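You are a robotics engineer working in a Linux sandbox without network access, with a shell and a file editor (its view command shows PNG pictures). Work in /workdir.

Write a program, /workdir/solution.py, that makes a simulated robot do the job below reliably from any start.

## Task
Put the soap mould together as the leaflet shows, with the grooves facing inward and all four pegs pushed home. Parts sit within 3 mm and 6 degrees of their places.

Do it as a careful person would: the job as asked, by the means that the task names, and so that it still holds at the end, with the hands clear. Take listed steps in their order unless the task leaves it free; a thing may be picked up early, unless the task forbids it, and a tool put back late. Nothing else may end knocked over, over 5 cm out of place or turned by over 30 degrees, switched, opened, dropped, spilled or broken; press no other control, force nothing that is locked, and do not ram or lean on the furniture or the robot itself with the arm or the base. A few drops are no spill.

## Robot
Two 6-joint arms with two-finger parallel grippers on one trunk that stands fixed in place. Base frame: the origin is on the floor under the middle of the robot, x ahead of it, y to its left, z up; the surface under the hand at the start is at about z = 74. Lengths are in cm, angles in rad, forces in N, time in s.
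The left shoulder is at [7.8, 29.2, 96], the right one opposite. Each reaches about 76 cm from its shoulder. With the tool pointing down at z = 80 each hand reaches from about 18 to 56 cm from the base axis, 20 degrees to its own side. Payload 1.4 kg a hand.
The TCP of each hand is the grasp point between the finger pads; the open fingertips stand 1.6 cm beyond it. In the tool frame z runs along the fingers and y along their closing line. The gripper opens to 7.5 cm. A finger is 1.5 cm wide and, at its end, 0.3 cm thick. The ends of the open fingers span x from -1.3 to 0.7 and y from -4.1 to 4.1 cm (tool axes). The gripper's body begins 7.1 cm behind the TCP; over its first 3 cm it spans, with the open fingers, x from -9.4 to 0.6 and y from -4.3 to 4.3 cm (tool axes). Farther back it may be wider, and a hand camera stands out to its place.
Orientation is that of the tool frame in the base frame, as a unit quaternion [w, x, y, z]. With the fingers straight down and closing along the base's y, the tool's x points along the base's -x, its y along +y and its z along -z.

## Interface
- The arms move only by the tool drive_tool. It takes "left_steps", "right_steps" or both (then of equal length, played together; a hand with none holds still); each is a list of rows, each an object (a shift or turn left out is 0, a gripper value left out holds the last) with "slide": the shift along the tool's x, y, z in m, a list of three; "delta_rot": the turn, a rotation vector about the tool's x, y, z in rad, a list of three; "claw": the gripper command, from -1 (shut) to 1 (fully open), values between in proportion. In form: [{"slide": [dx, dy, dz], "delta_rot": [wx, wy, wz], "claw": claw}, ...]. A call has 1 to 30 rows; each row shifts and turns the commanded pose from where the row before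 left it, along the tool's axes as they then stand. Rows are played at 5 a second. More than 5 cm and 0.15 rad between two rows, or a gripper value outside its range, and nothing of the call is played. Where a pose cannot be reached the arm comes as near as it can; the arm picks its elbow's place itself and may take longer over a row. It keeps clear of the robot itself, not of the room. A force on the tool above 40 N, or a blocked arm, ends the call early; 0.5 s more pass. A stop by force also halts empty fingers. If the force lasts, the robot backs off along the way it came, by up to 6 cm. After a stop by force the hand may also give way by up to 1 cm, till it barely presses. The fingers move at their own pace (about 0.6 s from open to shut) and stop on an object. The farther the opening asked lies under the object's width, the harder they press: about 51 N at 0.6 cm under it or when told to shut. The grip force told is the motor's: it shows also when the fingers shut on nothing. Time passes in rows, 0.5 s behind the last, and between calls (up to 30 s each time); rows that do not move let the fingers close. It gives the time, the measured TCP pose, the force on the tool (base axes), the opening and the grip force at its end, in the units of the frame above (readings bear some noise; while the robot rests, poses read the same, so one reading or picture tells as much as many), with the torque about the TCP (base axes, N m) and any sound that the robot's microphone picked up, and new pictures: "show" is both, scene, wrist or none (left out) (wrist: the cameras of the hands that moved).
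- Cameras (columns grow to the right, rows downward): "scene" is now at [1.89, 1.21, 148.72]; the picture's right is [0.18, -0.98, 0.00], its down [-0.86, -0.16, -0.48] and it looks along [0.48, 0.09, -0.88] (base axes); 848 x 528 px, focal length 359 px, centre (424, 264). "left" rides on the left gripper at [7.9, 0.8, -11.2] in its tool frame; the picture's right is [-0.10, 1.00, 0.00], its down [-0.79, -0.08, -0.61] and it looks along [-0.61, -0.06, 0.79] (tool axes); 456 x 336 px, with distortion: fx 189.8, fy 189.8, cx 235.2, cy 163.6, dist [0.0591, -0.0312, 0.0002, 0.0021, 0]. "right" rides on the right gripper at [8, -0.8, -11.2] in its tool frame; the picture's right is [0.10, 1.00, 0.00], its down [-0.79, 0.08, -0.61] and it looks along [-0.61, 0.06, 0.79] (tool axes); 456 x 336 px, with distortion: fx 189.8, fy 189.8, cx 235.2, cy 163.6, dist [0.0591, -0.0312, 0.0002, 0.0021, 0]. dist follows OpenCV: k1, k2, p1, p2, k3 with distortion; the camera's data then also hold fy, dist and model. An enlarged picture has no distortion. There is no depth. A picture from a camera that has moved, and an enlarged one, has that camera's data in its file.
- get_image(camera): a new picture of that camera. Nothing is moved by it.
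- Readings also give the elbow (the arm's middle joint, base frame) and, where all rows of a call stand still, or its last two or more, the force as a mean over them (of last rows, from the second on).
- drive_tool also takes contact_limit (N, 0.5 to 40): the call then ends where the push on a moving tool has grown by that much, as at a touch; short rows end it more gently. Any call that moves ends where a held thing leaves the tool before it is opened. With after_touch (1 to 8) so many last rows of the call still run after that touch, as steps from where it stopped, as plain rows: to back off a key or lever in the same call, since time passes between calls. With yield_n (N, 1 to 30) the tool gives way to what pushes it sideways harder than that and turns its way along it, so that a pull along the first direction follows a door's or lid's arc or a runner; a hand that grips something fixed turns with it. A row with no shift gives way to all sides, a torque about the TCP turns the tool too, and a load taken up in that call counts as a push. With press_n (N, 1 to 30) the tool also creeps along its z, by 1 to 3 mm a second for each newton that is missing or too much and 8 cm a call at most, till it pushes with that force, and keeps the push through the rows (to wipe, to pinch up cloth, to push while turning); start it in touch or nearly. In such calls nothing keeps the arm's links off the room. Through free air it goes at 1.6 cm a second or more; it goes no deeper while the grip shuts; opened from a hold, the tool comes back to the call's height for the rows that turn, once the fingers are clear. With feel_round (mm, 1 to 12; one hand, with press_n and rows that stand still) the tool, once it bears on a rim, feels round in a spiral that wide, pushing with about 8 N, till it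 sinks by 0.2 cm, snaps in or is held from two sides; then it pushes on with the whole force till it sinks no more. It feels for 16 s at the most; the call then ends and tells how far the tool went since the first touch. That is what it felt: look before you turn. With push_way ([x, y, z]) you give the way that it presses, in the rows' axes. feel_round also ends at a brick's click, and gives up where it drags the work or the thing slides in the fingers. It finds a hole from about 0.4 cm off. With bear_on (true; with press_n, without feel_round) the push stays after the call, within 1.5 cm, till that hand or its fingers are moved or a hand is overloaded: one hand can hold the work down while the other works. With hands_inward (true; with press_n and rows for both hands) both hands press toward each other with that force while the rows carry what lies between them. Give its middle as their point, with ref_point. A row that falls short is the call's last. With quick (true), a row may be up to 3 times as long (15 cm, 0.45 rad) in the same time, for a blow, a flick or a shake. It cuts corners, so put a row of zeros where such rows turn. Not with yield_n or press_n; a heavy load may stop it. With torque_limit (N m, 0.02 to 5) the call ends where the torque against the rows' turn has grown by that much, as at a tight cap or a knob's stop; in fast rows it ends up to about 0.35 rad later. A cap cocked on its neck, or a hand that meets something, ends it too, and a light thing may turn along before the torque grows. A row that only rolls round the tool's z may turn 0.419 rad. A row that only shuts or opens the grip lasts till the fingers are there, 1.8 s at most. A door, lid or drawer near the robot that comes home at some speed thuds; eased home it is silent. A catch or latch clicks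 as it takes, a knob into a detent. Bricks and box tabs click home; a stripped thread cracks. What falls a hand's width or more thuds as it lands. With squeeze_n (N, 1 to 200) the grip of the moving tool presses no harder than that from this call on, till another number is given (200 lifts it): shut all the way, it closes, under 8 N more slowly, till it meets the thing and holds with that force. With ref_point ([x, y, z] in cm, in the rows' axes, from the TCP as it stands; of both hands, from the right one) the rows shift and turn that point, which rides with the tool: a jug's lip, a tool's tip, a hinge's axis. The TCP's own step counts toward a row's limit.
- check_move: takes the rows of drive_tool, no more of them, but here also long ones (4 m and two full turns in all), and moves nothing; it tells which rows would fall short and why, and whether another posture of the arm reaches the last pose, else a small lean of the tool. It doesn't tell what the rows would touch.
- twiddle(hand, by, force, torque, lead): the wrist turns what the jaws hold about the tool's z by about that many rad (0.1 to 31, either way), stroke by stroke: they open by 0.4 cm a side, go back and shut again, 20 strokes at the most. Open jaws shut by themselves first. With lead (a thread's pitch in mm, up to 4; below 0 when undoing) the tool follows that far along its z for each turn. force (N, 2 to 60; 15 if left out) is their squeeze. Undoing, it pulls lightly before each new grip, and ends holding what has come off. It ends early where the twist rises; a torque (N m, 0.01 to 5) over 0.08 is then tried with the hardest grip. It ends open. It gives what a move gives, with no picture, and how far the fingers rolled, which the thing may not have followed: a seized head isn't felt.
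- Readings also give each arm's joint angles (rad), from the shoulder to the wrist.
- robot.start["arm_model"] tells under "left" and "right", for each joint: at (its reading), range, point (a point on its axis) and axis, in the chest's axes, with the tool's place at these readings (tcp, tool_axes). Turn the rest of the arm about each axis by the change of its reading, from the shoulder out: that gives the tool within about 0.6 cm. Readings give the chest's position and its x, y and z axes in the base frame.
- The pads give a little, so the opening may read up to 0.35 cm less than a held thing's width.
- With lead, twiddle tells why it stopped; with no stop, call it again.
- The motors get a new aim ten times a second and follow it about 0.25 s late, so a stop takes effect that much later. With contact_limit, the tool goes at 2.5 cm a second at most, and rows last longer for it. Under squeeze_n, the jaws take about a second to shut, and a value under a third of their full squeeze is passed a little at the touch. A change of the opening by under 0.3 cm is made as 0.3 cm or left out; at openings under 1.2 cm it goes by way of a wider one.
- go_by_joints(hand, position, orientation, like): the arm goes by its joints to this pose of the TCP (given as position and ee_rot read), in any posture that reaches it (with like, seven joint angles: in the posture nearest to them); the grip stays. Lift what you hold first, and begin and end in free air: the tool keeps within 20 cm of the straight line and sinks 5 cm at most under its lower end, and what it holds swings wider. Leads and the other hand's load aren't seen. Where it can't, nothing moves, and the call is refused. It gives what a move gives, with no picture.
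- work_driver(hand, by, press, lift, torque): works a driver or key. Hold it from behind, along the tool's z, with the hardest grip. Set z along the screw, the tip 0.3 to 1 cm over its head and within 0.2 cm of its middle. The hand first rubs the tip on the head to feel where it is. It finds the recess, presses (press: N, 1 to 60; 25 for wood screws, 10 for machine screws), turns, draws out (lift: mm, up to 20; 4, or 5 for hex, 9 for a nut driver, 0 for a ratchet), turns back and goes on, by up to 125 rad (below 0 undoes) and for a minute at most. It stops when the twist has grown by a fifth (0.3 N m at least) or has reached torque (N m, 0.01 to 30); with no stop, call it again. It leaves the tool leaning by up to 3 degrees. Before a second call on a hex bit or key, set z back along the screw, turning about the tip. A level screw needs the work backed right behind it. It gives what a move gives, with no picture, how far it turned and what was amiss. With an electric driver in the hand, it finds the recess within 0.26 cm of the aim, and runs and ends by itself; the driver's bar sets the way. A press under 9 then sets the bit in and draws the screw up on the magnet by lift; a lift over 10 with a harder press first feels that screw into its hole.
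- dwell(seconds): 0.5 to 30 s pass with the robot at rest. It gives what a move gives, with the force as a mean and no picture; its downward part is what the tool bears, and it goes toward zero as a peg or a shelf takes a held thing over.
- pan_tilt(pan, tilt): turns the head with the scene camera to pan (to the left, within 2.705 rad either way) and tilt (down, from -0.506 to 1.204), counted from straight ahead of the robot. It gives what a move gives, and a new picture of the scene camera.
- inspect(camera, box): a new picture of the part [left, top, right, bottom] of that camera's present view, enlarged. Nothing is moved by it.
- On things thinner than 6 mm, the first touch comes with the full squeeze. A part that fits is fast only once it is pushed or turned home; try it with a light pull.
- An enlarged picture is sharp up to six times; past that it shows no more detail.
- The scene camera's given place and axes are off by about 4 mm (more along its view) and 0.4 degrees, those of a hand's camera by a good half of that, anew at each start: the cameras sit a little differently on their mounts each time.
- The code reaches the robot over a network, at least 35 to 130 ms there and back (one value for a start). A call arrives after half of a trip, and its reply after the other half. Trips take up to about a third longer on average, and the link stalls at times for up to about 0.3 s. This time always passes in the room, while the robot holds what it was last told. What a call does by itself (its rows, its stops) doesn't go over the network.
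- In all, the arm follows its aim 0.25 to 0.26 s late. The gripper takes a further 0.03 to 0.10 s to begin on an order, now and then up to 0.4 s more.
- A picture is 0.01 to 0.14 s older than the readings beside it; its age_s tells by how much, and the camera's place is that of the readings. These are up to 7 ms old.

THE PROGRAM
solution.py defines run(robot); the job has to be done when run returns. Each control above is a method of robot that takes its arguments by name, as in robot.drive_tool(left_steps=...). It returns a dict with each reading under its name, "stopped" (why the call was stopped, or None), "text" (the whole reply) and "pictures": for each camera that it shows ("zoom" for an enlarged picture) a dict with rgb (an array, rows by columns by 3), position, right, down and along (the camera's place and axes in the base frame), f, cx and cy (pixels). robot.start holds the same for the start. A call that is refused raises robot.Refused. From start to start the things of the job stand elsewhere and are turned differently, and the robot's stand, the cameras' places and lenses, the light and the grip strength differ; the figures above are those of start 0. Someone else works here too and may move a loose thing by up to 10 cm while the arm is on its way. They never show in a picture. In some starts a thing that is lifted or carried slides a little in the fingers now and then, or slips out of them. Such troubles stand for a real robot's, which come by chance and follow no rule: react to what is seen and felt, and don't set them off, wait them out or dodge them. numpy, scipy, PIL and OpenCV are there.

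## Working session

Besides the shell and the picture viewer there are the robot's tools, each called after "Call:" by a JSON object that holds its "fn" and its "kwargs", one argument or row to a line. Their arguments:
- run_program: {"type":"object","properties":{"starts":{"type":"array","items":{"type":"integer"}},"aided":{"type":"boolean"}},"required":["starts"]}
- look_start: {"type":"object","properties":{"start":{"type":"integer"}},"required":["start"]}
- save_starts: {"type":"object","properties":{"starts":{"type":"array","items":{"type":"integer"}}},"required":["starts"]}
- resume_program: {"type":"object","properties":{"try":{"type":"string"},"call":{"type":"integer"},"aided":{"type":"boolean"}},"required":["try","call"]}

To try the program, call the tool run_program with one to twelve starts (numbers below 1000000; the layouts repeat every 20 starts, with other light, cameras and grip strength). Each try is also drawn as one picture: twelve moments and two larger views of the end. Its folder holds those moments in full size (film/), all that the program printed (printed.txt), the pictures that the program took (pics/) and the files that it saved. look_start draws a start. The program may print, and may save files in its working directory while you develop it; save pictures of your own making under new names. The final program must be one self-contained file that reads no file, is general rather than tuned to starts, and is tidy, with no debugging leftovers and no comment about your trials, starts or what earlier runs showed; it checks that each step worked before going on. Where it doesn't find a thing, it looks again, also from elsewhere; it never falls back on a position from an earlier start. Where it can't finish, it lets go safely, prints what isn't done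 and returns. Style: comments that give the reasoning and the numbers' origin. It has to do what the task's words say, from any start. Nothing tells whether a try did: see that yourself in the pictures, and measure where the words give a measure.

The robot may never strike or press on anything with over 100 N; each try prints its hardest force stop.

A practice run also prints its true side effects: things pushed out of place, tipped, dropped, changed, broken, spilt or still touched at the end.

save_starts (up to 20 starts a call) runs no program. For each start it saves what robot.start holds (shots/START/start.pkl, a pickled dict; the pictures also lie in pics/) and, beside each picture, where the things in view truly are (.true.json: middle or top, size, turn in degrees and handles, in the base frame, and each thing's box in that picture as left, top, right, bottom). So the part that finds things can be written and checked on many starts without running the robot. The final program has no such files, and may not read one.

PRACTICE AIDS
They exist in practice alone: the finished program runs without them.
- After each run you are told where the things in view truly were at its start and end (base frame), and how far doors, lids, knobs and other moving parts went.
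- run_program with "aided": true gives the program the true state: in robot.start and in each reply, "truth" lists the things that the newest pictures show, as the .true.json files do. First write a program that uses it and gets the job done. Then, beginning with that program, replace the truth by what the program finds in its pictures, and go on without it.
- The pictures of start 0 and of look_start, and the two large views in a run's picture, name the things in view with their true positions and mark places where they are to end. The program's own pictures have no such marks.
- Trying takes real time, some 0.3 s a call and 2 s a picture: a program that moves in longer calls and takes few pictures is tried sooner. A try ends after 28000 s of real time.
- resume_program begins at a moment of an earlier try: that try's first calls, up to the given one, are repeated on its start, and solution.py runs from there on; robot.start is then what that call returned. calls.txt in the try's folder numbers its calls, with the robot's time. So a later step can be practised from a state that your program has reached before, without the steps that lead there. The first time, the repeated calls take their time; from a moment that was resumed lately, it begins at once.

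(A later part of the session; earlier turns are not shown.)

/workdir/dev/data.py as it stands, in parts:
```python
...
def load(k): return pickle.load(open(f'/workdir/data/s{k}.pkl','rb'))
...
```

```bash
cd /workdir && cat src/j_job.py dev/hooks.py dev/build.py dev/lg.sh dev/two.py dev/replay.py dev/ed.py
```

```text
# ---------------------------------------------------------------------------
# The job: the leaflet's steps in their order, and what to do when one fails.
# ---------------------------------------------------------------------------

class Job:
    PATIENCE = 12           # troubles put up with before the job is given up
    BASE_X = 38, 43.5       # with its middle this far ahead, both side boards are in easy reach
    AWKWARD = 12.5          # a batten's route that costs more is worth a pull

    def __init__(self, robot):
        self.robot, self.world = robot, World(robot)
        self.hands = Handling(self.world)
        self.surveyed = self.arranged = False
        self.pulls, self.presses = collections.Counter(), collections.Counter()
        self.busy_with, self.proud = None, []

    def open_seats(self):
        """The empty seats of the first step that is not finished."""
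        empty = ([seat for seat in step if seat.part is None] for step in self.world.steps)
        return next((seats for seats in empty if seats), [])

    def run(self):
        troubles = 0
        while troubles <= self.PATIENCE:
            try:
                if self.advance():
                    return
            except (Trouble, self.robot.Refused) as trouble:
                print("Trouble:", trouble)
                log("TROUBLE", trouble)
                troubles += 1
                self.surveyed = False
        self.give_up()

    def advance(self):
        """Do the next thing. Returns whether the mould is finished."""
        world, hands = self.world, self.hands
        log(self)
        strangers = [arm for arm in world.arms if not arm.acquainted]
        if not self.surveyed:
            self.take_stock()
        elif strangers:
            hands.get_acquainted(strangers[0])
        elif self.proud:
            self.press_home(self.proud[0])
        elif not self.arranged:
            self.arranged = not self.arrange()
        elif self.open_seats():
            seats = self.open_seats()
            self.next_hop()
            # Each step of the leaflet is checked before the next one covers it.
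            self.surveyed, hands.wary = any(seat.part is None for seat in seats), True
        else:
            return True
        return False

    def take_stock(self):
        """Get the hands out of the way and see where everything is."""
        world, hands = self.world, self.hands
        for arm in world.arms:
            if arm.lost_load:
                arm.load.ride_on(None)
                arm.load.found, arm.load = False, None
            if arm.load is None and arm not in hands.parked and arm.gap < 2:
                arm.set_opening(2)
            hands.park(arm)
        if world.head is None:
            world.turn_head()
        world.survey()
        hands.wary = False
        if not world.base.found:
            hands.look_round()
            raise Trouble("the base does not show")
        self.proud = world.examine()
        self.surveyed = True

    # -- bringing things within reach -----------------------------------------

    def batten_cost(self, batten):
        routes = [Planner(self.world, batten, seat, built=True).route(relays=False)
                  for seat in self.world.steps[-1] if seat.part is None]
        return min([route[0].cost for route in routes if route], default=99)

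    def pull_batten(self, batten):
        """Pull a batten to where it is easier to take. Returns whether there was such a pull."""
        here, rated = batten.pose, []
        for pull in pulls_for(self.world, batten, 9) if self.pulls[batten] < 3 else []:
            # The outcome is not certain, so it is rated a centimetre early too.
            costs = []
            for place in [pull.outcome(pull.distance - early) for early in (0, 1)]:
                batten.pose = place
                costs.append(self.batten_cost(batten))
            batten.pose = here
            rated.append((np.mean(costs) + pull.pitch * 3 - pull.distance / 10, pull))
        if rated:
            pull = min(rated, key=lambda found: found[0])[1]
            log("PULL", batten.name, pull.arm.side, pull.along, pull.pitch / DEG, pull.distance, min(r[0] for r in rated))
            self.pulls[batten] += 1
            self.hands.pull(pull)
        return bool(rated)

    def arrange(self):
        """Pull the base or a batten nearer while the mould is not yet in the way. Returns whether one was pulled."""
        world = self.world
        awkward = [part for part in world.of_kind("batten") if part.found and self.batten_cost(part) > self.AWKWARD]
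        ahead = world.base.pose[0, 3]
        if self.pulls[world.base] < 2 and (ahead > self.BASE_X[1] or awkward and not self.pulls):
            pull = max(pulls_for(world, world.base, min(ahead - self.BASE_X[0], 8)), default=None,
                       key=lambda pull: pull.distance - pull.pitch)
            if pull is not None:
                log("PULL base", pull.arm.side, pull.pitch / DEG, pull.distance)
                self.pulls[world.base] += 1
                self.hands.pull(pull)
                return True
        return any(self.pull_batten(batten) for batten in awkward)

    # -- mounting -------------------------------------------------------------

    def next_hop(self):
        world, seats = self.world, self.open_seats()
        held = [arm.load for arm in world.arms if arm.load is not None]
        if self.busy_with is not None and self.busy_with[1].part is None and self.busy_with[0] in world.things():
            parts, seats = [self.busy_with[0]], [self.busy_with[1]]
        else:
            parts = held or [part for part in world.of_kind(seats[0].kind)
                             if part in world.things() and part.parent is not world.base]
        # The seat that is hardest to serve comes first, while the others are still free to set a part down in.
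        best = [min(filter(None, (Planner(world, part, seat).route() for part in parts)),
                    key=lambda route: route[0].cost, default=None) for seat in seats]
        route = max(filter(None, best), key=lambda route: route[0].cost, default=None)
        if route is None:
            self.busy_with = None
            if seats[0].kind == "batten" and not held and any(self.pull_batten(part) for part in parts):
                return
            self.hands.look_round()
            raise Trouble(f"no {seats[0].kind} can be brought to its place")
        hop = route[0]
        log("HOP", hop.part.name, hop.arm.side, hop.grip.name, "->", hop.seat.name, hop.cost, len(route))
        self.busy_with = hop.part, route[-1].seat
        if not held:
            self.hands.take(hop)
        self.hands.put(hop)

    def press_home(self, part):
        route = Planner(self.world, part, part.seat).route(relays=False)
        self.presses[part] += 1
        if not route or self.presses[part] > 2:
            raise Trouble(f"the {part.name} is not home")
        log("PRESS", part.name)
        self.surveyed = False
        self.hands.press_home(route[0]._replace(turn=route[0].start))

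    # -- giving up ------------------------------------------------------------

    def set_down(self, part):
        """Stand a held part somewhere safe, or else on the bare table."""
        seats = spare_seats(self.world, part) + free_places(self.world, part) * (part.kind not in CUES)
        routes = (Planner(self.world, part, seat).route(relays=False) for seat in seats)
        for route in itertools.islice(filter(None, routes), 4):
            with contextlib.suppress(Trouble, self.robot.Refused):
                return self.hands.put(route[0])

    def give_up(self):
        for arm in self.world.arms:
            if arm.load is not None and not arm.lost_load:
                self.set_down(arm.load)
            with contextlib.suppress(Trouble, self.robot.Refused):
                self.hands.park(arm)
        undone = [seat.name for seat in sum(self.world.steps, []) if seat.part is None or seat.part in self.proud]
        print("Not done:", ", ".join(undone) or "the last check of the mould")


def run(robot):
    Job(robot).run()
# dev only: logging, picture saving and state saving, wrapped round the program's classes
import time as _time, pickle as _pickle, traceback as _tb, os as _os
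_T0=_time.time(); _LOG=open('log.txt','w'); _N=[0]; _CALLS=[0]; _STOP=[None]; _PICS=[]
def _f(x):
    if isinstance(x,Fit): return _save(x)
    if isinstance(x,np.ndarray):
        if x.shape==(6,): return '['+' '.join(f'{v:5.2f}' for v in x[:3])+' |'+' '.join(f'{v:4.1f}' for v in x[3:]/DEG)+']'
        return '['+' '.join(f'{v:.2f}' for v in x.ravel())+']'
    if isinstance(x,(float,np.floating)): return f'{x:.2f}'
    return str(x)
class _Stop(BaseException): pass
class _P(_pickle.Pickler):
    def persistent_id(self,o):
        if isinstance(o,_Robot): return ('robot',)
        if isinstance(o,TableMap): return ('none',)
        if isinstance(o,Shape): return ('shape',next(k for k,v in _shapes().items() if v is o))
        if isinstance(o,np.ndarray) and o.ndim==3 and o.dtype==np.uint8: return ('rgb',o.shape)
def _shapes(): return {**SHAPES,**FINGERS,'palm':PALM,'w':WRIST,'f':FOREARM_LINK,'u':UPPER_LINK}
def _load(path,robot):
    class U(_pickle.Unpickler):
        def persistent_load(self,p): return robot if p[0]=='robot' else None if p[0]=='none' else _shapes()[p[1]] if p[0]=='shape' else np.zeros(p[1],np.uint8) if p[0]=='rgb' else grips_for(p[1])[p[2]]
    return U(open(path,'rb') if isinstance(path,str) else path).load()
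def log(*a):
    if len(a)==1 and isinstance(a[0],Job):
        _P(open(f'state_{_CALLS[0]}.pkl','wb')).dump(a[0]); a=('STATE',_CALLS[0],'open',[s.name for s in a[0].open_seats()][:1],len(a[0].open_seats()))
        print(f'{_time.time()-_T0:4.0f}',*map(_f,a),file=_LOG,flush=True)
        if _os.path.exists('/workdir/STOP') or _STOP[0] and a[3] and a[3][0].startswith(_STOP[0]): raise _Stop
        return
    print(f'{_time.time()-_T0:4.0f}',*map(_f,a),file=_LOG,flush=True)
def _save(fit):
    _N[0]+=1
    ims=[draw(m,1) for m in fit.marks]; H=max(i.shape[0] for i in ims); left=np.zeros((max(H,338*len(ims[:-1])),460,3),np.uint8)
    for j,i in enumerate(ims[:-1]): left[338*j:338*j+i.shape[0],:i.shape[1]]=i[:,:460]
    right=np.zeros((left.shape[0],852,3),np.uint8); right[:ims[-1].shape[0],:ims[-1].shape[1]]=ims[-1]
    cv2.imwrite(f'look{_N[0]:03d}.jpg',np.hstack([left,right])[:,:,::-1],[1,85])
    return f'look {_N[0]}'
_look=Handling.look
def _look2(self,arm,middle,doubts,*a,**k):
    before={n:n.local for n in [arm.hand]+list(doubts)}; un=arm.unseen
    f=open(f'pre{_N[0]+1:03d}.pkl','wb'); _P(f).dump((self,arm,middle,doubts,a,k)); _PICS.clear()
    try: fit=_look(self,arm,middle,doubts,*a,**k)
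    finally: _pickle.dump([{**p,'rgb':cv2.imencode('.jpg',p['rgb'],[1,95,cv2.IMWRITE_JPEG_SAMPLING_FACTOR,cv2.IMWRITE_JPEG_SAMPLING_FACTOR_444])[1]} for p in _PICS],f); f.close()
    first=next(iter(doubts),None); low=min([(fit.support(p)[0],p.name) for p in fit.parts if fit.support(p)[1]>40],default=(1,''))
    log('  ',fit,f'{arm.side[0]} un {un:.0f} sup',' '.join(f'{m.support().mean() if len(m.uv) else 0:.2f}' for m in fit.marks),f'low {low[0]:.2f}','hand',own_step(before[arm.hand],arm.hand.local),
        *([first.name,own_step(before[first],first.local),f'{fit.support(first if first in fit.parts else arm.load)[0]:.2f}' if first in fit.parts or arm.load else ''] if first else []))
    return fit
Handling.look=_look2
_play=Arm.play
def _play2(self,poses,opening=None,**k):
    r0=self.reading; s=_play(self,poses,opening,**k)
    log(f'   move {self.side[0]} {len(poses)}',*([f'open {opening:.1f}'] if opening is not None else []),f'gap {self.gap:.2f}','by',step_between(r0,poses[-1])[:3],'lag',step_between(poses[-1],self.reading),'F',self.force.round(0).astype(int).tolist(),s or '')
    return s
Arm.play=_play2
class _Robot:
    def __init__(s,r): s._r=r; s.start=r.start; s.Refused=r.Refused
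    def __getattr__(s,n):
        def call(**k):
            _CALLS[0]+=1; r=getattr(s._r,n)(**k)
            if n=='inspect': _PICS.append(dict(r['pictures']['zoom']))
            for key in r:
                if any(w in key for w in ('sound','heard','microphone')): log('   SOUND',key,r[key])
            return r
        return call
def dev_run(robot,resume,stop=None):
    R=_Robot(robot); _STOP[0]=stop
    try:
        if resume:
            job=_load('/workdir/'+resume,R); _CALLS[0]=int(resume.split('_')[-1][:-4])
            for arm in job.world.arms:
                if not hasattr(arm,'grasp'): arm.grasp=Node("grasp", np.eye(4), parent=arm.hand)
        else: job=Job(R)
        job.run()
    except _Stop: print('stopped on purpose')
    except Exception: log(_tb.format_exc()); raise
    log('END',_CALLS[0])
import glob,re,sys
def source(final):
    s='\n\n'.join(open(f).read().rstrip('\n')+'\n' for f in sorted(glob.glob('/workdir/src/[a-z]_*.py')))
    if final: s=''.join(l for l in s.splitlines(True) if not l.lstrip().startswith('log('))
    return s
if __name__=='__main__':
    a=sys.argv[1:]+[None,None]
    if a[0]=='final': open('/workdir/solution.py','w').write(source(True))
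    else:
        # usage: build.py [state file|-] [stop at kind]; the program text is embedded so that later edits do not affect queued tries
        text=source(False)+'\n'+open('/workdir/dev/viz.py').read().split('def campose')[0]+open('/workdir/dev/hooks.py').read()
        open('/workdir/dev/prog.py','w').write(text)
        open('/workdir/solution.py','w').write("import sys,types\nprog=sys.modules['prog']=types.ModuleType('prog')\nexec(compile(%r,'/workdir/dev/prog.py','exec'),prog.__dict__)\ndef run(robot): prog.dev_run(robot,%r,%r)\n"%(text,None if a[0]=='-' else a[0],a[1]))
#!/bin/bash
# short digest of a log
grep -E "HOP|PRESS|let go|TROUBLE|missing|search|PULL|SOUND|stopped|Error|END|mount" runs/$1/log.txt | cut -c1-${2:-170}
import sys,cv2,numpy as np
run=sys.argv[1]; ims=[]
for k in sys.argv[2:]:
    im=cv2.imread(f'/workdir/runs/{run}/look{int(k):03d}.jpg'); h=im.shape[0]
    z=im[338:674,:456] if h>600 else im[:336,:456]
    ims.append(np.hstack([im[:336,:456],z,cv2.resize(im[:528,460:1308],(540,336),interpolation=cv2.INTER_AREA)]))
cv2.imwrite('/workdir/tmp/a.png',np.vstack(ims))
# replay.py RUN N... : redo looks offline with the present source
import sys,types,pickle,io,glob,os,time
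sys.path.insert(0,'/workdir/dev'); import build
prog=sys.modules['prog']=types.ModuleType('prog'); os.chdir('/workdir/tmp')
exec(compile(build.source(False)+'\n'+open('/workdir/dev/viz.py').read().split('def campose')[0]+open('/workdir/dev/hooks.py').read(),'prog','exec'),prog.__dict__)
from prog import *
np.set_printoptions(precision=2,suppress=True,linewidth=170)
class R:
    def inspect(s,**k): return {'pictures':{'zoom':s.pics.pop(0)}}
def state(run,n):
    r=R(); f=open(f'/workdir/runs/{run}/pre{int(n):03d}.pkl','rb'); S=prog._load(f,r)
    r.pics=[{**p,'rgb':cv2.imdecode(p['rgb'],1)} for p in pickle.load(f)]; return S
if __name__=='__main__':
    for n in sys.argv[2:]:
        h,arm,middle,doubts,a,k=state(sys.argv[1],n); t0=time.time()
        first=next(iter(doubts),None)
        if first in h.world.stands: doubts={first:doubts[first],**h.world.play_in(first)}
        before={d:d.local for d in doubts}
        try:
            fit=h.look(arm,middle,doubts,*a,**k)
            for d in doubts: print(d.name,prog._f(own_step(before[d],d.local)),np.round(fit.support(d if d in fit.parts else arm.load),2))
        except Trouble as e: print(e)
        print(f'{time.time()-t0:.1f}s')
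def sub(p,*pairs):
    p='/workdir/'+p; s=open(p).read()
    for a,b in zip(pairs[::2],pairs[1::2]):
        assert s.count(a)==1,(p,a,s.count(a))
        s=s.replace(a,b)
    open(p,'w').write(s)
```

```bash
cd /workdir && dev/lg.sh 017_start23 150 | tail -50; echo; grep -n "TROUBLE" runs/017_start2[1-4]/log.txt | cut -c1-150 | awk -F: '{c[$1]++; if(c[$1]<=4) print}'
```

```text
  44 search batten 1 True [62.35 18.68 73.65] 87.65
  44 search batten 2 True [45.26 63.98 73.44] -37.14
  47 search peg block True [58.66 -16.52 73.82] 2.35
  67 mount [-0.14  0.19  0.04 |-0.0 -0.0 -0.0] 0.56 80 look 2
  77 mount [-0.29 -0.19 -0.21 | 0.0 -0.0  0.0] 0.33 80 look 4
  78 PULL base left 15.00 6.50
 118 PULL batten 1 left 6 25.00 6.00 5.09
 147 HOP end board 1 left at 0, heading 0, pitch 10 -> a free place at (33, 15) 8.00 2
 190 let go end board 1 [ 0.12  0.09  0.00 |-0.0  0.0 -0.0]
 191 HOP end board 1 left at 0, heading 180, pitch 10 -> end board at (-13, 0) 4.00 1
 235 let go end board 1 [-0.02  0.01  0.00 |-0.2 -0.1 -0.1]
 235 HOP end board 2 left at 0, heading 0, pitch 30 -> end board at (13, 0) 4.86 1
 288 let go end board 2 [-0.03 -0.04  0.03 |-0.0 -0.1  0.0]
 299 HOP side board 2 left at -2, heading 0, pitch 0 -> side board at (0, 8) 4.60 1
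 356 let go side board 2 [ 0.05 -0.01 -0.01 | 0.7  0.1 -0.0]
 356 HOP side board 1 left at 0, heading 0, pitch 10 -> side board at (0, -8) 4.00 1
 405 let go side board 1 [-0.07 -0.08 -0.00 |-0.7 -0.1  0.0]
 417 HOP peg 1 right at 0, heading 0, pitch 25 -> peg at (-13, 9) 8.36 2
 469 let go peg 1 [-0.01  0.01  0.01 |-0.3 -0.0  0.0]
 469 HOP peg 1 left at 0, heading 0, pitch 10 -> peg at (13, 9) 4.00 1
 539 let go peg 1 [-0.01  0.00  0.01 |-0.5 -0.0 -0.0]
 539 HOP peg 4 left at 0, heading 0, pitch 50 -> peg at (13, -9) 6.86 1
 603 let go peg 4 [ 0.03 -0.01 -0.00 | 0.5  0.1  0.0]
 603 HOP peg 2 right at 0, heading 0, pitch 25 -> peg at (-13, -9) 4.36 1
 663 let go peg 2 [ 0.05 -0.00 -0.00 | 0.2  0.1  0.0]
 663 HOP peg 3 right at 0, heading 0, pitch 25 -> peg at (-13, 9) 4.39 1
 717 let go peg 3 [-0.01  0.00  0.02 |-0.1 -0.0  0.0]
 730 HOP long divider 1 left at 0, heading 0, pitch 10 -> long divider at (0, -3) 4.00 1
 791 let go long divider 1 [-0.04  0.02 -0.01 |-0.5  0.0 -0.0]
 791 HOP long divider 2 left at 0, heading 0, pitch 10 -> long divider at (0, 3) 4.00 1
 860 let go long divider 2 [-0.04  0.01 -0.02 |-0.4 -0.0 -0.0]
 874 HOP short divider 1 right at 0, heading 0, pitch 25 -> short divider at (-7, 0) 8.38 2
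 945 let go short divider 1 [ 0.02 -0.00 -0.00 |-0.2  0.0 -0.0]
 945 HOP short divider 1 left at 0, heading 0, pitch 10 -> short divider at (2, 0) 4.00 1
1023 let go short divider 1 [ 0.01 -0.00 -0.01 |-0.1  0.0  0.0]
1024 HOP short divider 2 right at 0, heading 0, pitch 25 -> short divider at (-7, 0) 8.39 2
1348 TROUBLE the short divider 2 does not go into its seat
1371 TROUBLE no short divider can be brought to its place
1380 TROUBLE no short divider can be brought to its place
1390 TROUBLE no short divider can be brought to its place
1399 TROUBLE no short divider can be brought to its place
1409 TROUBLE no short divider can be brought to its place
1418 TROUBLE no short divider can be brought to its place
1428 TROUBLE no short divider can be brought to its place
1438 TROUBLE no short divider can be brought to its place
1447 TROUBLE no short divider can be brought to its place
1456 TROUBLE no short divider can be brought to its place
1465 TROUBLE no short divider can be brought to its place
1474 TROUBLE no short divider can be brought to its place
1673 END 1011

runs/017_start21/log.txt:37: 112 TROUBLE the right arm stopped: right hand out of reach, approached as far as the arm can
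runs/017_start21/log.txt:332: 662 TROUBLE no peg can be brought to its place
runs/017_start21/log.txt:363: 703 TROUBLE no peg can be brought to its place
runs/017_start21/log.txt:394: 744 TROUBLE no peg can be brought to its place
runs/017_start22/log.txt:218: 454 TROUBLE the fingers closed to 0.0 cm on the side board 2
runs/017_start23/log.txt:657:1348 TROUBLE the short divider 2 does not go into its seat
runs/017_start23/log.txt:672:1371 TROUBLE no short divider can be brought to its place
runs/017_start23/log.txt:686:1380 TROUBLE no short divider can be brought to its place
runs/017_start23/log.txt:700:1390 TROUBLE no short divider can be brought to its place
runs/017_start24/log.txt:14:  49 TROUBLE the base does not show
runs/017_start24/log.txt:147: 325 TROUBLE the side board 2 is no longer in the left hand
```

```bash
cd /workdir && grep -n "HOP short divider 2" runs/017_start23/log.txt; awk 'NR>=520 && NR<=672' runs/017_start23/log.txt | cut -c1-200 | grep -v "move" | head -70
```

```text
568:1024 HOP short divider 2 right at 0, heading 0, pitch 25 -> short divider at (-7, 0) 8.39 2
 929 stage 0.16 try 0 short 0.18 [-0.06  0.04  0.02 |-0.3  0.1 -0.1] [0.10 0.90 -0.20]
 935    look 130 r un 5 sup 0.40 0.38 0.39 0.39 low 0.26 hand [ 0.02 -0.01  0.06 |-0.2  0.5  0.1] grasp [-0.01  0.00  0.02 | 0.1 -0.0  0.1] 0.61
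 935 stage -0.33 try 0 short -0.30 [-0.03  0.02  0.06 |-0.4  0.6  0.1] [0.40 0.40 -0.40]
 945    look 131 r un 3 sup 0.45 0.47 low 0.32 hand [-0.01 -0.10 -0.02 | 0.1 -0.2 -0.1] base [ 0.00  0.00 -0.00 |-0.0 -0.0  0.0] 0.62
 945 let go short divider 1 [ 0.02 -0.00 -0.00 |-0.2  0.0 -0.0]
 945 STATE 615 open ['short divider at (-2, 0)'] 3
 945 HOP short divider 1 left at 0, heading 0, pitch 10 -> short divider at (2, 0) 4.00 1
 957    look 132 l un 192 sup 0.46 0.46 low 0.35 hand [-0.03  0.16  0.09 | 0.3  0.0 -0.1] base [-0.01  0.00 -0.00 |-0.0  0.0 -0.0] 0.57
 959    look 133 l un 3 sup 0.48 0.45 low 0.38 hand [-0.07  0.15 -0.00 |-0.1 -0.1 -0.2] base [ 0.00 -0.01 -0.00 |-0.0  0.0 -0.0] 0.60
 962    look 134 l un 3 sup 0.43 0.44 low 0.30 hand [-0.00  0.04 -0.00 | 0.0  0.2  0.0] base [ 0.00 -0.00 -0.00 |-0.0  0.0  0.0] 0.62
 977    look 135 l un 17 sup 0.41 0.39 0.35 0.45 low 0.01 hand [-0.05 -0.38 -0.02 | 0.2 -0.1 -0.1] grasp [ 0.03 -0.03 -0.01 |-0.4 -0.0  0.1] 0.43
 983    look 136 l un 4 sup 0.41 0.35 0.32 0.43 low 0.00 hand [ 0.03 -0.16 -0.04 | 0.0 -0.1  0.3] grasp [-0.04  0.03 -0.04 |-0.1 -0.0 -0.1] 0.42
 989    look 137 l un 1 sup 0.40 0.37 0.34 0.42 low 0.00 hand [-0.00 -0.00  0.01 |-0.1 -0.0 -0.0] grasp [ 0.01 -0.00 -0.00 | 0.0  0.1  0.0] 0.43
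 995    look 138 l un 1 sup 0.42 0.37 0.34 0.42 low 0.01 hand [-0.02  0.05 -0.00 | 0.0  0.0  0.0] grasp [ 0.01 -0.02 -0.01 |-0.0 -0.0 -0.2] 0.43
 995 stage 4.45 try 0 short 4.42 [-0.04  0.01  0.04 |-0.1  0.0  0.1] [-0.30 0.00 0.40]
 999 stage 3.59 try 0 short 3.56 [ 0.14  0.02  0.02 |-0.1 -0.1  0.1] [-0.50 -0.40 -0.40]
1001 stage 2.73 try 0 short 2.64 [ 0.12 -0.00  0.08 |-0.1  0.0  0.1] [-1.90 0.00 -1.10]
1003 stage 1.88 try 0 short 1.80 [ 0.09 -0.03  0.06 |-0.1  0.0  0.1] [-0.50 -0.90 0.80]
1005 stage 1.02 try 0 short 1.00 [ 0.09 -0.00  0.00 |-0.1  0.0  0.1] [-0.30 0.40 0.60]
1007 stage 0.16 try 0 short 0.03 [ 0.15 -0.10  0.11 |-0.1  0.0  0.1] [-2.00 0.10 0.70]
1013    look 139 l un 5 sup 0.40 0.41 0.31 0.39 low 0.15 hand [-0.08  0.12 -0.11 |-0.1  0.0 -0.2] grasp [ 0.00 -0.01  0.00 | 0.1 -0.1  0.2] 0.42
1013 stage -0.33 try 0 short 0.03 [-0.03 -0.00 -0.36 |-0.1 -0.0  0.1] [-2.10 1.00 12.30]
1023    look 140 l un 3 sup 0.42 0.44 low 0.15 hand [ 0.08 -0.04  0.14 |-0.1 -0.0 -0.0] base [ 0.02  0.00  0.00 |-0.0 -0.0  0.0] 0.46
1023 let go short divider 1 [ 0.01 -0.00 -0.01 |-0.1  0.0  0.0]
1023 STATE 663 open ['short divider at (-7, 0)'] 3
1024 HOP short divider 2 right at 0, heading 0, pitch 25 -> short divider at (-7, 0) 8.39 2
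1033    look 141 r un 182 sup 0.57 0.60 low 0.46 hand [-0.86  0.26  0.12 | 0.7 -0.2 -0.3] short rack [-0.00 -0.01  0.00 |-0.0  0.0  0.0] 0.46
1035    look 142 r un 5 sup 0.50 0.59 low 0.43 hand [-0.12  0.06 -0.01 |-0.1  0.1 -0.3] short rack [-0.00  0.01 -0.00 |-0.0  0.0  0.0] 0.43
1038    look 143 r un 3 sup 0.45 0.57 low 0.43 hand [ 0.04 -0.14 -0.00 | 0.1  0.0  0.1] short rack [ 0.01 -0.00  0.00 |-0.0  0.0  0.0] 0.43
1052    look 144 r un 50 sup 0.44 0.47 0.43 0.38 low 0.04 hand [ 0.19 -0.76  0.20 |-0.0  0.5  0.1] grasp [-0.08  0.06  0.16 | 0.1  0.3 -0.4] 0.38
1057    look 145 r un 3 sup 0.41 0.41 0.39 0.36 low 0.03 hand [-0.09 -0.07  0.10 |-0.0  0.0  0.1] grasp [ 0.02 -0.01  0.04 |-0.1  0.1 -0.1] 0.37
1062    look 146 r un 1 sup 0.42 0.37 0.37 0.35 low 0.02 hand [-0.02 -0.01  0.01 | 0.0  0.0 -0.0] grasp [ 0.01  0.02  0.04 |-0.1  0.1 -0.0] 0.36
1070    look 147 r un 1 sup 0.43 0.39 0.36 0.34 low 0.02 hand [-0.01 -0.01  0.01 |-0.0 -0.1  0.0] grasp [-0.01  0.01  0.04 | 0.1  0.1  0.0] 0.38
1070 stage 4.45 try 0 short 4.67 [-0.06 -0.01 -0.20 |-0.2  0.1  0.2] [1.20 2.40 5.10]
1079    look 148 r un 0 sup 0.42 0.46 0.43 0.34 low 0.02 hand [-0.14  0.01 -0.11 |-0.1 -0.1  0.0] grasp [-0.05 -0.01 -0.00 |-0.0  0.9 -0.1] 0.36
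1079 stage 3.59 try 0 short 4.63 [-0.53  0.03 -0.80 |-0.5  0.8  0.0] [1.70 -0.30 9.00]
1092    look 149 r un 2 sup 0.42 0.34 0.34 0.33 low 0.11 hand [ 0.04 -0.01 -0.05 | 0.0  0.0 -0.0] grasp [-0.08 -0.00 -0.17 | 0.1  2.1 -0.1] 0.26
1092 stage 3.59 try 1 short 4.43 [-0.38  0.01 -0.53 |-0.1  1.6 -0.1] [0.00 -1.30 7.30]
1101 stage 3.59 try 2 short 3.89 [-0.21  0.10 -0.15 |-0.2 -0.4 -0.1] [0.30 -2.10 7.20]
1108    look 150 r un 2 sup 0.41 0.40 0.37 0.31 low 0.06 hand [ 0.04 -0.01  0.05 | 0.0  0.0 -0.0] grasp [-0.10  0.02 -0.01 |-1.2  0.7  0.3] 0.26
1108 stage 2.73 try 0 short 3.33 [-0.57  0.08 -0.35 |-1.3  0.1  0.6] [0.90 -2.90 7.60]
1120    look 151 r un 2 sup 0.40 0.40 0.40 0.28 low 0.07 hand [ 0.06  0.02 -0.04 |-0.0  0.4 -0.0] grasp [-0.07  0.04 -0.03 |-0.5  0.7  0.4] 0.21
1120 stage 2.73 try 1 short 3.37 [-0.39  0.14 -0.41 |-0.8  0.8  0.0] [0.50 1.00 9.40]
1133    look 152 r un 1 sup 0.39 0.38 0.39 0.28 low 0.07 hand [-0.09 -0.04 -0.03 |-0.1 -0.1  0.0] grasp [-0.08  0.02 -0.02 |-0.0  0.4  0.2] 0.27
1133 stage 2.73 try 2 short 3.31 [-0.52  0.21 -0.32 |-0.5 -0.2  0.3] [-1.30 -3.70 11.60]
1147    look 153 r un 1 sup 0.39 0.37 0.36 0.27 low 0.06 hand [-0.01  0.04 -0.02 |-0.0 -0.1  0.0] grasp [-0.05 -0.02  0.02 |-0.2  0.3 -0.1] 0.29
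1147 stage 2.73 try 3 short 3.47 [-0.64  0.19 -0.24 |-1.0 -1.4  0.7] [-0.70 -1.50 12.50]
1161    look 154 r un 2 sup 0.40 0.39 0.37 0.25 low 0.11 hand [ 0.05 -0.02 -0.04 | 0.0  0.0 -0.1] grasp [-0.07  0.01 -0.06 | 0.0  0.8  0.1] 0.27
1161 stage 2.73 try 4 short 3.43 [-0.83  0.15 -0.18 |-0.1 -0.7  0.8] [0.40 -0.10 13.90]
1176    look 155 r un 2 sup 0.39 0.38 0.38 0.27 low 0.12 hand [-0.06 -0.07  0.00 | 0.1  0.1  0.1] grasp [-0.06  0.00 -0.07 | 0.0  0.9  0.0] 0.33
1176 stage 2.73 try 5 short 3.58 [-0.72  0.17 -0.41 |-0.3 -0.8  0.4] [-0.70 -1.10 13.40]
1193    look 156 r un 1 sup 0.40 0.40 0.39 0.29 low 0.15 hand [ 0.06  0.03 -0.02 |-0.2 -0.1 -0.1] grasp [-0.10  0.00 -0.07 | 0.0  1.0 -0.0] 0.35
1193 stage 2.73 try 6 short 3.64 [-0.93  0.08 -0.31 |-0.8 -0.9  0.6] [-2.00 -1.70 12.90]
1208    look 157 r un 3 sup 0.40 0.37 0.38 0.28 low 0.14 hand [-0.07 -0.01  0.05 | 0.1 -0.0 -0.0] grasp [-0.09  0.00 -0.09 |-0.0  1.1 -0.1] 0.35
1208 stage 2.73 try 7 short 3.73 [-1.09  0.20 -0.25 |-0.1 -1.1  0.2] [-2.10 -2.50 13.70]
1225    look 158 r un 3 sup 0.39 0.36 0.41 0.28 low 0.18 hand [ 0.00  0.04 -0.06 | 0.0 -0.0 -0.0] grasp [-0.01  0.00 -0.08 |-0.1  0.8 -0.0] 0.40
1225 stage 2.73 try 8 short 4.05 [-0.92  0.15 -0.54 |-0.9 -2.2  0.8] [-2.00 -2.50 15.50]
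1243    look 159 r un 3 sup 0.38 0.40 0.41 0.30 low 0.19 hand [ 0.15  0.13 -0.07 |-0.2 -0.2 -0.2] grasp [ 0.02 -0.00 -0.06 |-0.1  0.7 -0.1] 0.41
1243 stage 2.73 try 9 short 3.91 [-1.34  0.21  0.00 |-0.7 -2.5  0.1] [-3.50 -1.20 12.90]
1262    look 160 r un 4 sup 0.35 0.30 0.34 0.27 low 0.16 hand [-0.13  0.02 -0.05 | 0.1  0.3  0.0] grasp [-0.04 -0.01 -0.04 |-0.0  0.7 -0.2] 0.28
1262 stage 2.73 try 10 short 4.10 [-1.10  0.25 -0.53 | 0.5 -1.8  0.5] [-1.10 -0.80 17.10]
1280    look 161 r un 3 sup 0.39 0.42 0.42 0.30 low 0.23 hand [ 0.05  0.00 -0.01 |-0.4 -0.2 -0.1] grasp [ 0.03  0.04 -0.06 | 0.1  0.6  0.4] 0.42
1280 stage 2.73 try 11 short 4.22 [-1.18  0.09 -0.40 |-1.5 -2.8  1.5] [-2.90 -0.50 18.80]
1299    look 162 r un 4 sup 0.35 0.33 0.36 0.26 low 0.11 hand [ 0.13  0.19 -0.17 | 0.1  0.1 -0.1] grasp [-0.05  0.01 -0.04 |-0.1  0.8  0.2] 0.46
1299 stage 2.73 try 12 short 4.14 [-1.19  0.31 -0.55 | 0.8 -1.5  1.3] [-6.10 -0.60 19.70]
1318    look 163 r un 3 sup 0.39 0.37 0.40 0.31 low 0.16 hand [-0.11 -0.17  0.21 |-0.1 -0.2  0.0] grasp [-0.02  0.00 -0.05 |-0.1  0.7 -0.0] 0.49
1319 stage 2.73 try 13 short 4.28 [-1.25  0.16 -0.39 |-0.9 -2.9  0.7] [-2.20 -1.00 18.90]
1340    look 164 r un 3 sup 0.37 0.40 0.40 0.29 low 0.13 hand [ 0.03  0.09 -0.04 |-0.1 -0.0  0.0] grasp [-0.04 -0.00 -0.06 | 0.0  0.8 -0.0] 0.48
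1340 stage 2.73 try 14 short 4.25 [-1.33  0.14 -0.40 |-0.6 -2.3  1.3] [-6.30 -1.40 18.40]
1348 TROUBLE the short divider 2 does not go into its seat
```

```bash
cd /workdir && awk 'NR>=500 && NR<=520' runs/017_start23/log.txt | cut -c1-200 | grep -v "move"; python dev/two.py 017_start23 130 135 140 147
```

```text
 898    look 126 r un 53 sup 0.47 0.55 0.50 0.43 low 0.34 hand [ 0.24 -0.74  0.20 |-0.0  0.7  0.0] grasp [ 0.04  0.06  0.12 | 0.0  0.3 -0.4] 0.38
 903    look 127 r un 3 sup 0.45 0.49 0.40 0.41 low 0.31 hand [-0.11 -0.12  0.09 | 0.1  0.0  0.1] grasp [ 0.01 -0.01  0.06 |-0.0  0.1 -0.0] 0.36
 908    look 128 r un 1 sup 0.46 0.45 0.41 0.40 low 0.32 hand [-0.03 -0.03  0.07 | 0.0  0.0  0.0] grasp [ 0.03  0.01  0.04 |-0.1  0.2 -0.0] 0.38
 913    look 129 r un 1 sup 0.44 0.50 0.46 0.39 low 0.29 hand [ 0.03  0.03 -0.04 |-0.1 -0.1 -0.0] grasp [-0.02 -0.01  0.04 |-0.1  0.1 -0.1] 0.40
 913 stage 4.45 try 0 short 4.71 [-0.17  0.02 -0.16 |-0.2  0.3 -0.0] [0.50 0.30 0.70]
 917 stage 3.59 try 0 short 3.74 [-0.12  0.04 -0.06 |-0.3  0.3 -0.1] [-0.90 -1.90 -1.40]
 920 stage 2.73 try 0 short 2.79 [-0.05  0.09  0.00 |-0.3  0.3 -0.1] [-0.50 -0.30 0.50]
 923 stage 1.88 try 0 short 2.00 [-0.11  0.05 -0.07 |-0.4  0.1  0.0] [1.90 -0.30 -0.70]
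 926 stage 1.02 try 0 short 1.14 [-0.16  0.05 -0.03 |-0.2  0.2 -0.0] [-0.20 -0.70 -1.10]
 929 stage 0.16 try 0 short 0.18 [-0.06  0.04  0.02 |-0.3  0.1 -0.1] [0.10 0.90 -0.20]
```

View /workdir/tmp/a.png

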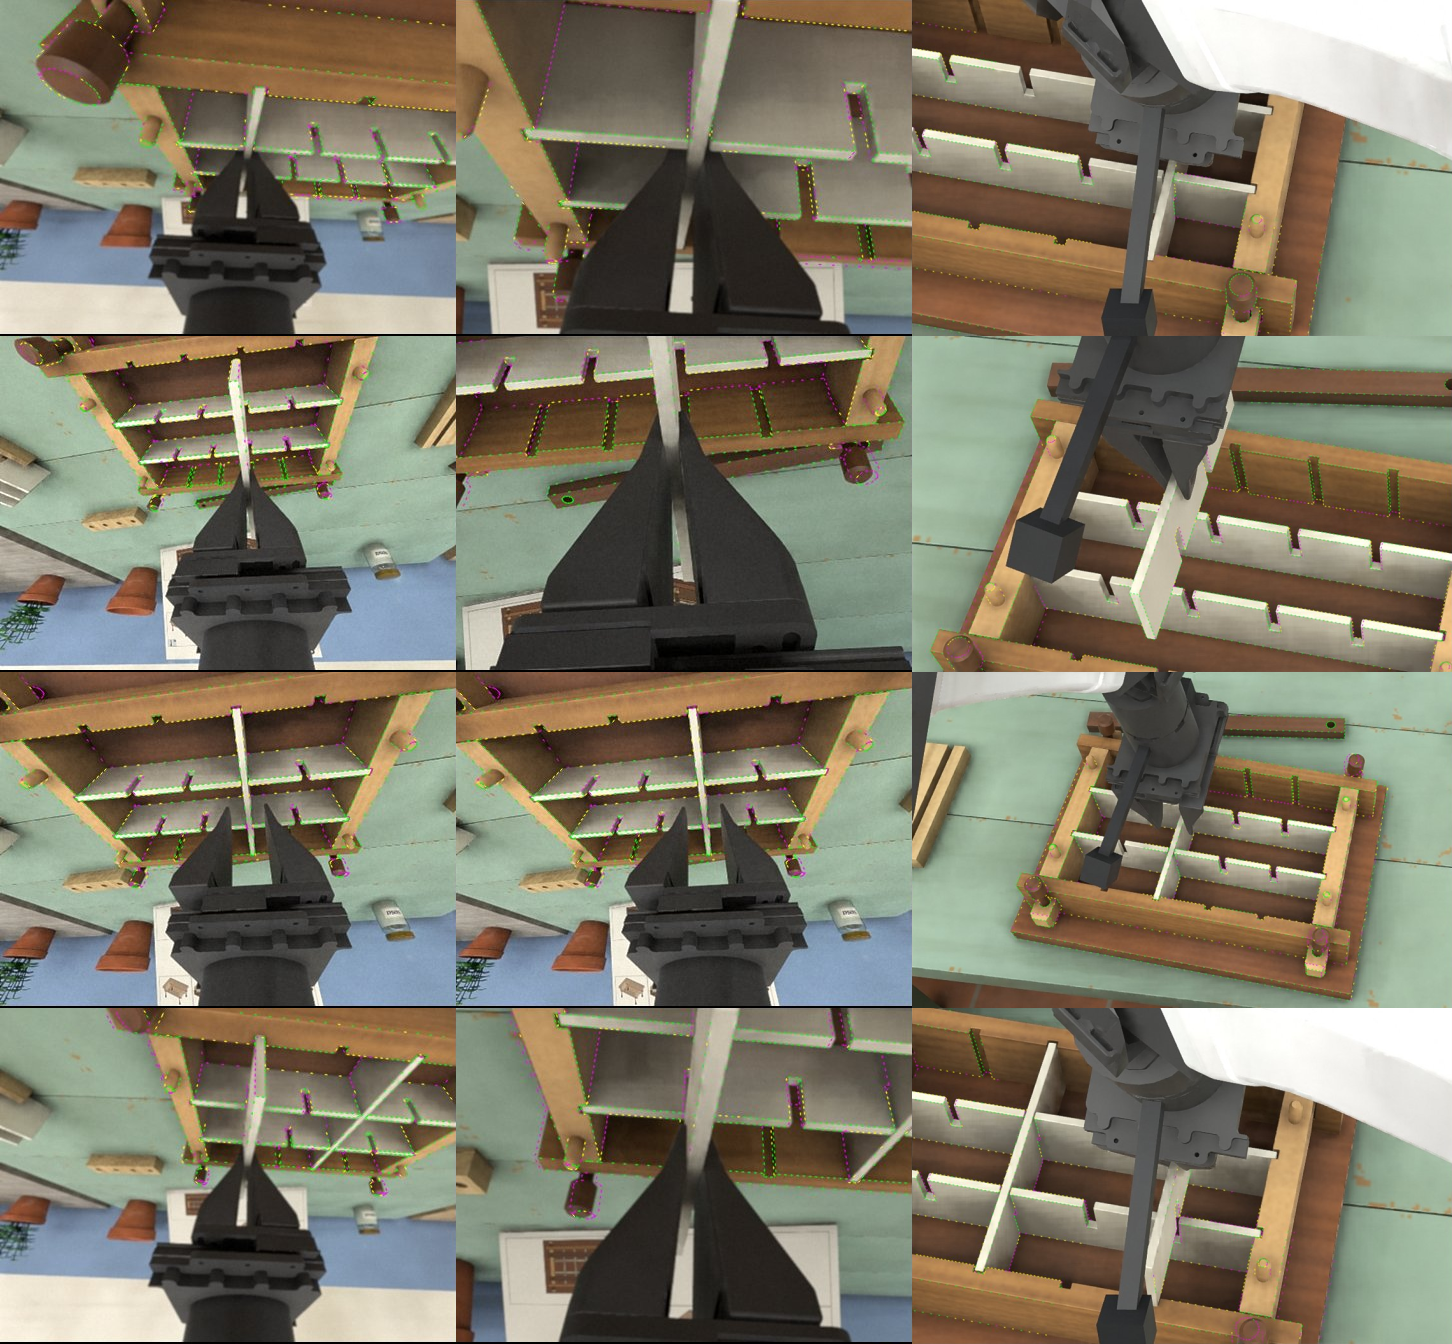

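```bash
cd /workdir && ls runs/017_start23 | grep -v -E "^(look|pre|state)" ; python - <<'E'
import cv2,numpy as np
a=cv2.imread('runs/017_start23/look146.jpg'); b=cv2.imread('runs/017_start23/look152.jpg'); print(a.shape)
def f(im): return np.hstack([im[338:674,:456],im[676:1012,:456],cv2.resize(im[100:528,860:1308],(352,336))])
o=np.vstack([f(a),f(b)]); cv2.imwrite('tmp/a.png',cv2.resize(o,None,fx=1.25,fy=1.25,interpolation=cv2.INTER_CUBIC))
E
```

```text
calls.txt
film
film.png
log.txt
pics
printed.txt
solution.py
(1014, 1312, 3)
```

View /workdir/tmp/a.png

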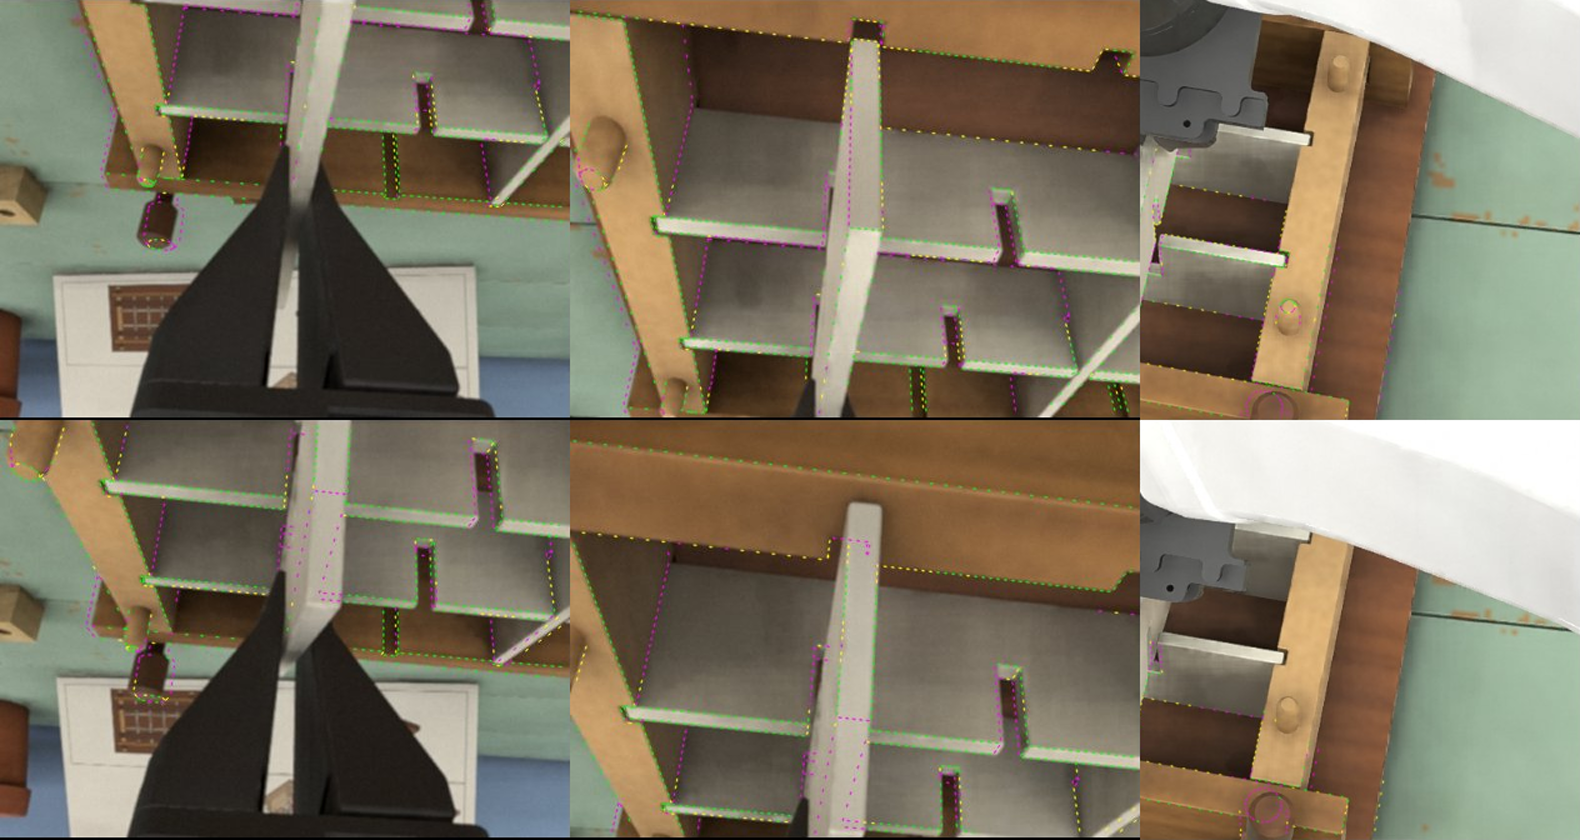

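```bash
cd /workdir && cat dev/viz.py | head -30; python - <<'E'
import json,glob
f=sorted(glob.glob('shots/0/**/*.true.json',recursive=True))
print(f)
for t in json.load(open(f[-1])) if isinstance(json.load(open(f[-1])),list) else json.load(open(f[-1])).get('things',[]):
    print({k:t[k] for k in t if k in('name','size')})
E
for r in 017_start21 017_start22 017_start23 017_start24 016_start0 015_start0; do echo $r; grep -E "HOP|stage -0" runs/$r/log.txt | grep -A1 -E "HOP (short|long)" | grep -v "^--" | cut -c1-130; done
```

```text
def draw(marks,scale=2):
    im=cv2.resize(marks.view.rgb,None,fx=scale,fy=scale,interpolation=cv2.INTER_CUBIC); s=marks.support()
    for uv,a,q in zip(marks.uv,marks.across,s):
        c=(uv+.5)*scale-.5; t=a[::-1]*[1,-1]*1.0*scale
        cv2.line(im,tuple(((c-t)*16).astype(int)),tuple(((c+t)*16).astype(int)),(0,255,0) if q>.3 else (255,255,0) if q>.1 else (255,0,255),1,cv2.LINE_AA,4)
    return im
def campose(p): 
    R=np.c_[p['right'],p['down'],p['along']]; u,_,v=np.linalg.svd(R); return pose(p['position'],u@v)
['shots/0/pics/000_left.true.json', 'shots/0/pics/000_right.true.json', 'shots/0/pics/000_scene.true.json']
{'name': 'soap mould base', 'size': [33.0, 23.0, 1.8]}
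{'name': 'mould end board', 'size': [1.8, 22.0, 7.2]}
{'name': 'mould side board', 'size': [31.0, 1.4, 5.0]}
{'name': 'long divider', 'size': [24.6, 0.5, 5.0]}
{'name': 'top batten', 'size': [29.0, 2.0, 1.3]}
{'name': 'mould end board', 'size': [1.8, 22.0, 7.2]}
{'name': 'mould side board', 'size': [31.0, 1.4, 5.0]}
{'name': 'long divider', 'size': [24.6, 0.5, 5.0]}
{'name': 'top batten', 'size': [29.0, 2.0, 1.3]}
{'name': 'short divider', 'size': [0.5, 15.4, 5.0]}
{'name': 'mould peg', 'size': [1.6, 1.6, 7.4]}
{'name': 'short divider', 'size': [0.5, 15.4, 5.0]}
{'name': 'mould peg', 'size': [1.6, 1.6, 7.4]}
{'name': 'short divider', 'size': [0.5, 15.4, 5.0]}
{'name': 'mould peg', 'size': [1.6, 1.6, 7.4]}
{'name': 'short divider', 'size': [0.5, 15.4, 5.0]}
017_start21
017_start22
 786 HOP long divider 1 left at 0, heading 0, pitch 15 -> long divider at (0, -3) 4.04 1
 844 stage -0.33 try 0 short 0.01 [-0.05  0.01 -0.33 |-0.1  0.0  0.1] [1.60 -1.00 9.00]
 851 HOP long divider 2 left at 0, heading 0, pitch 15 -> long divider at (0, 3) 4.05 1
 909 stage -0.33 try 0 short 0.03 [-0.05  0.04 -0.33 | 0.3  0.1 -0.1] [-0.40 -0.10 5.50]
 931 HOP short divider 1 right at 0, heading 0, pitch 40 -> short divider at (7, 0) 6.08 1
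1013 stage -0.33 try 0 short -0.13 [-0.27  0.04 -0.02 |-0.0  0.0  0.6] [0.00 1.10 4.30]
1023 HOP short divider 2 right at 0, heading 0, pitch 20 -> short divider at (2, 0) 4.39 1
1105 stage -0.33 try 0 short -0.22 [-0.22  0.04 -0.01 |-0.3  0.2  0.4] [0.70 0.40 0.70]
1113 HOP short divider 3 right at 0, heading 0, pitch 10 -> short divider at (-7, 0) 4.00 1
1176 stage -0.33 try 0 short -0.03 [-0.12  0.00 -0.24 |-0.1 -0.3  0.3] [-2.00 -0.20 6.30]
1186 HOP short divider 4 right at 0, heading 0, pitch 10 -> short divider at (-2, 0) 4.00 1
1253 stage -0.33 try 0 short -0.02 [-0.15 -0.03 -0.23 |-0.2 -0.4  0.4] [1.10 2.10 6.90]
017_start23
 730 HOP long divider 1 left at 0, heading 0, pitch 10 -> long divider at (0, -3) 4.00 1
 784 stage -0.33 try 0 short -0.01 [-0.07 -0.02 -0.31 |-0.1 -0.0  0.0] [-1.20 0.80 5.20]
 791 HOP long divider 2 left at 0, heading 0, pitch 10 -> long divider at (0, 3) 4.00 1
 853 stage -0.33 try 0 short -0.01 [-0.12 -0.01 -0.30 |-0.1  0.1  0.1] [0.80 -0.30 11.30]
 874 HOP short divider 1 right at 0, heading 0, pitch 25 -> short divider at (-7, 0) 8.38 2
 935 stage -0.33 try 0 short -0.30 [-0.03  0.02  0.06 |-0.4  0.6  0.1] [0.40 0.40 -0.40]
 945 HOP short divider 1 left at 0, heading 0, pitch 10 -> short divider at (2, 0) 4.00 1
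1013 stage -0.33 try 0 short 0.03 [-0.03 -0.00 -0.36 |-0.1 -0.0  0.1] [-2.10 1.00 12.30]
1024 HOP short divider 2 right at 0, heading 0, pitch 25 -> short divider at (-7, 0) 8.39 2
1518 stage -0.33 try 0 short 0.29 [-0.44 -0.03 -0.41 | 0.5  0.2 -0.3] [-0.70 -2.00 12.30]
017_start24
016_start0
  61 HOP short divider 3 right at 0, heading 0, pitch 35 -> short divider at (-2, 0) 5.08 1
 130 HOP short divider 4 right at 0, heading 0, pitch 20 -> short divider at (-7, 0) 4.33 1
 205 HOP batten 2 left at 2, heading 0, pitch 35 -> batten at (0, -5) 5.83 1
015_start0
 453 HOP short divider 2 right at -1, heading 0, pitch 45 -> short divider at (2, 0) 6.96 1
 538 HOP short divider 3 right at 0, heading 0, pitch 35 -> short divider at (-2, 0) 5.08 1
 583 HOP short divider 3 right at 0, heading 0, pitch 35 -> short divider at (-2, 0) 4.80 1
 617 HOP short divider 3 right at 0, heading 0, pitch 35 -> short divider at (-2, 0) 4.80 1
 648 HOP short divider 3 right at 0, heading 0, pitch 35 -> short divider at (-2, 0) 4.80 1
 679 HOP short divider 3 right at 0, heading 0, pitch 35 -> short divider at (-2, 0) 4.80 1
 711 HOP short divider 3 right at 0, heading 0, pitch 35 -> short divider at (-2, 0) 4.79 1
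 744 HOP short divider 3 right at 0, heading 0, pitch 35 -> short divider at (-2, 0) 4.80 1
 776 HOP short divider 3 right at 0, heading 0, pitch 35 -> short divider at (-2, 0) 4.80 1
 807 HOP short divider 3 right at 0, heading 0, pitch 35 -> short divider at (-2, 0) 4.80 1
 839 HOP short divider 3 right at 0, heading 0, pitch 35 -> short divider at (-2, 0) 4.80 1
 871 HOP short divider 3 right at 0, heading 0, pitch 35 -> short divider at (-2, 0) 4.80 1
 903 HOP short divider 3 right at 0, heading 0, pitch 35 -> short divider at (-2, 0) 4.80 1
 934 HOP short divider 3 right at 0, heading 0, pitch 35 -> short divider at (-2, 0) 4.80 1
```

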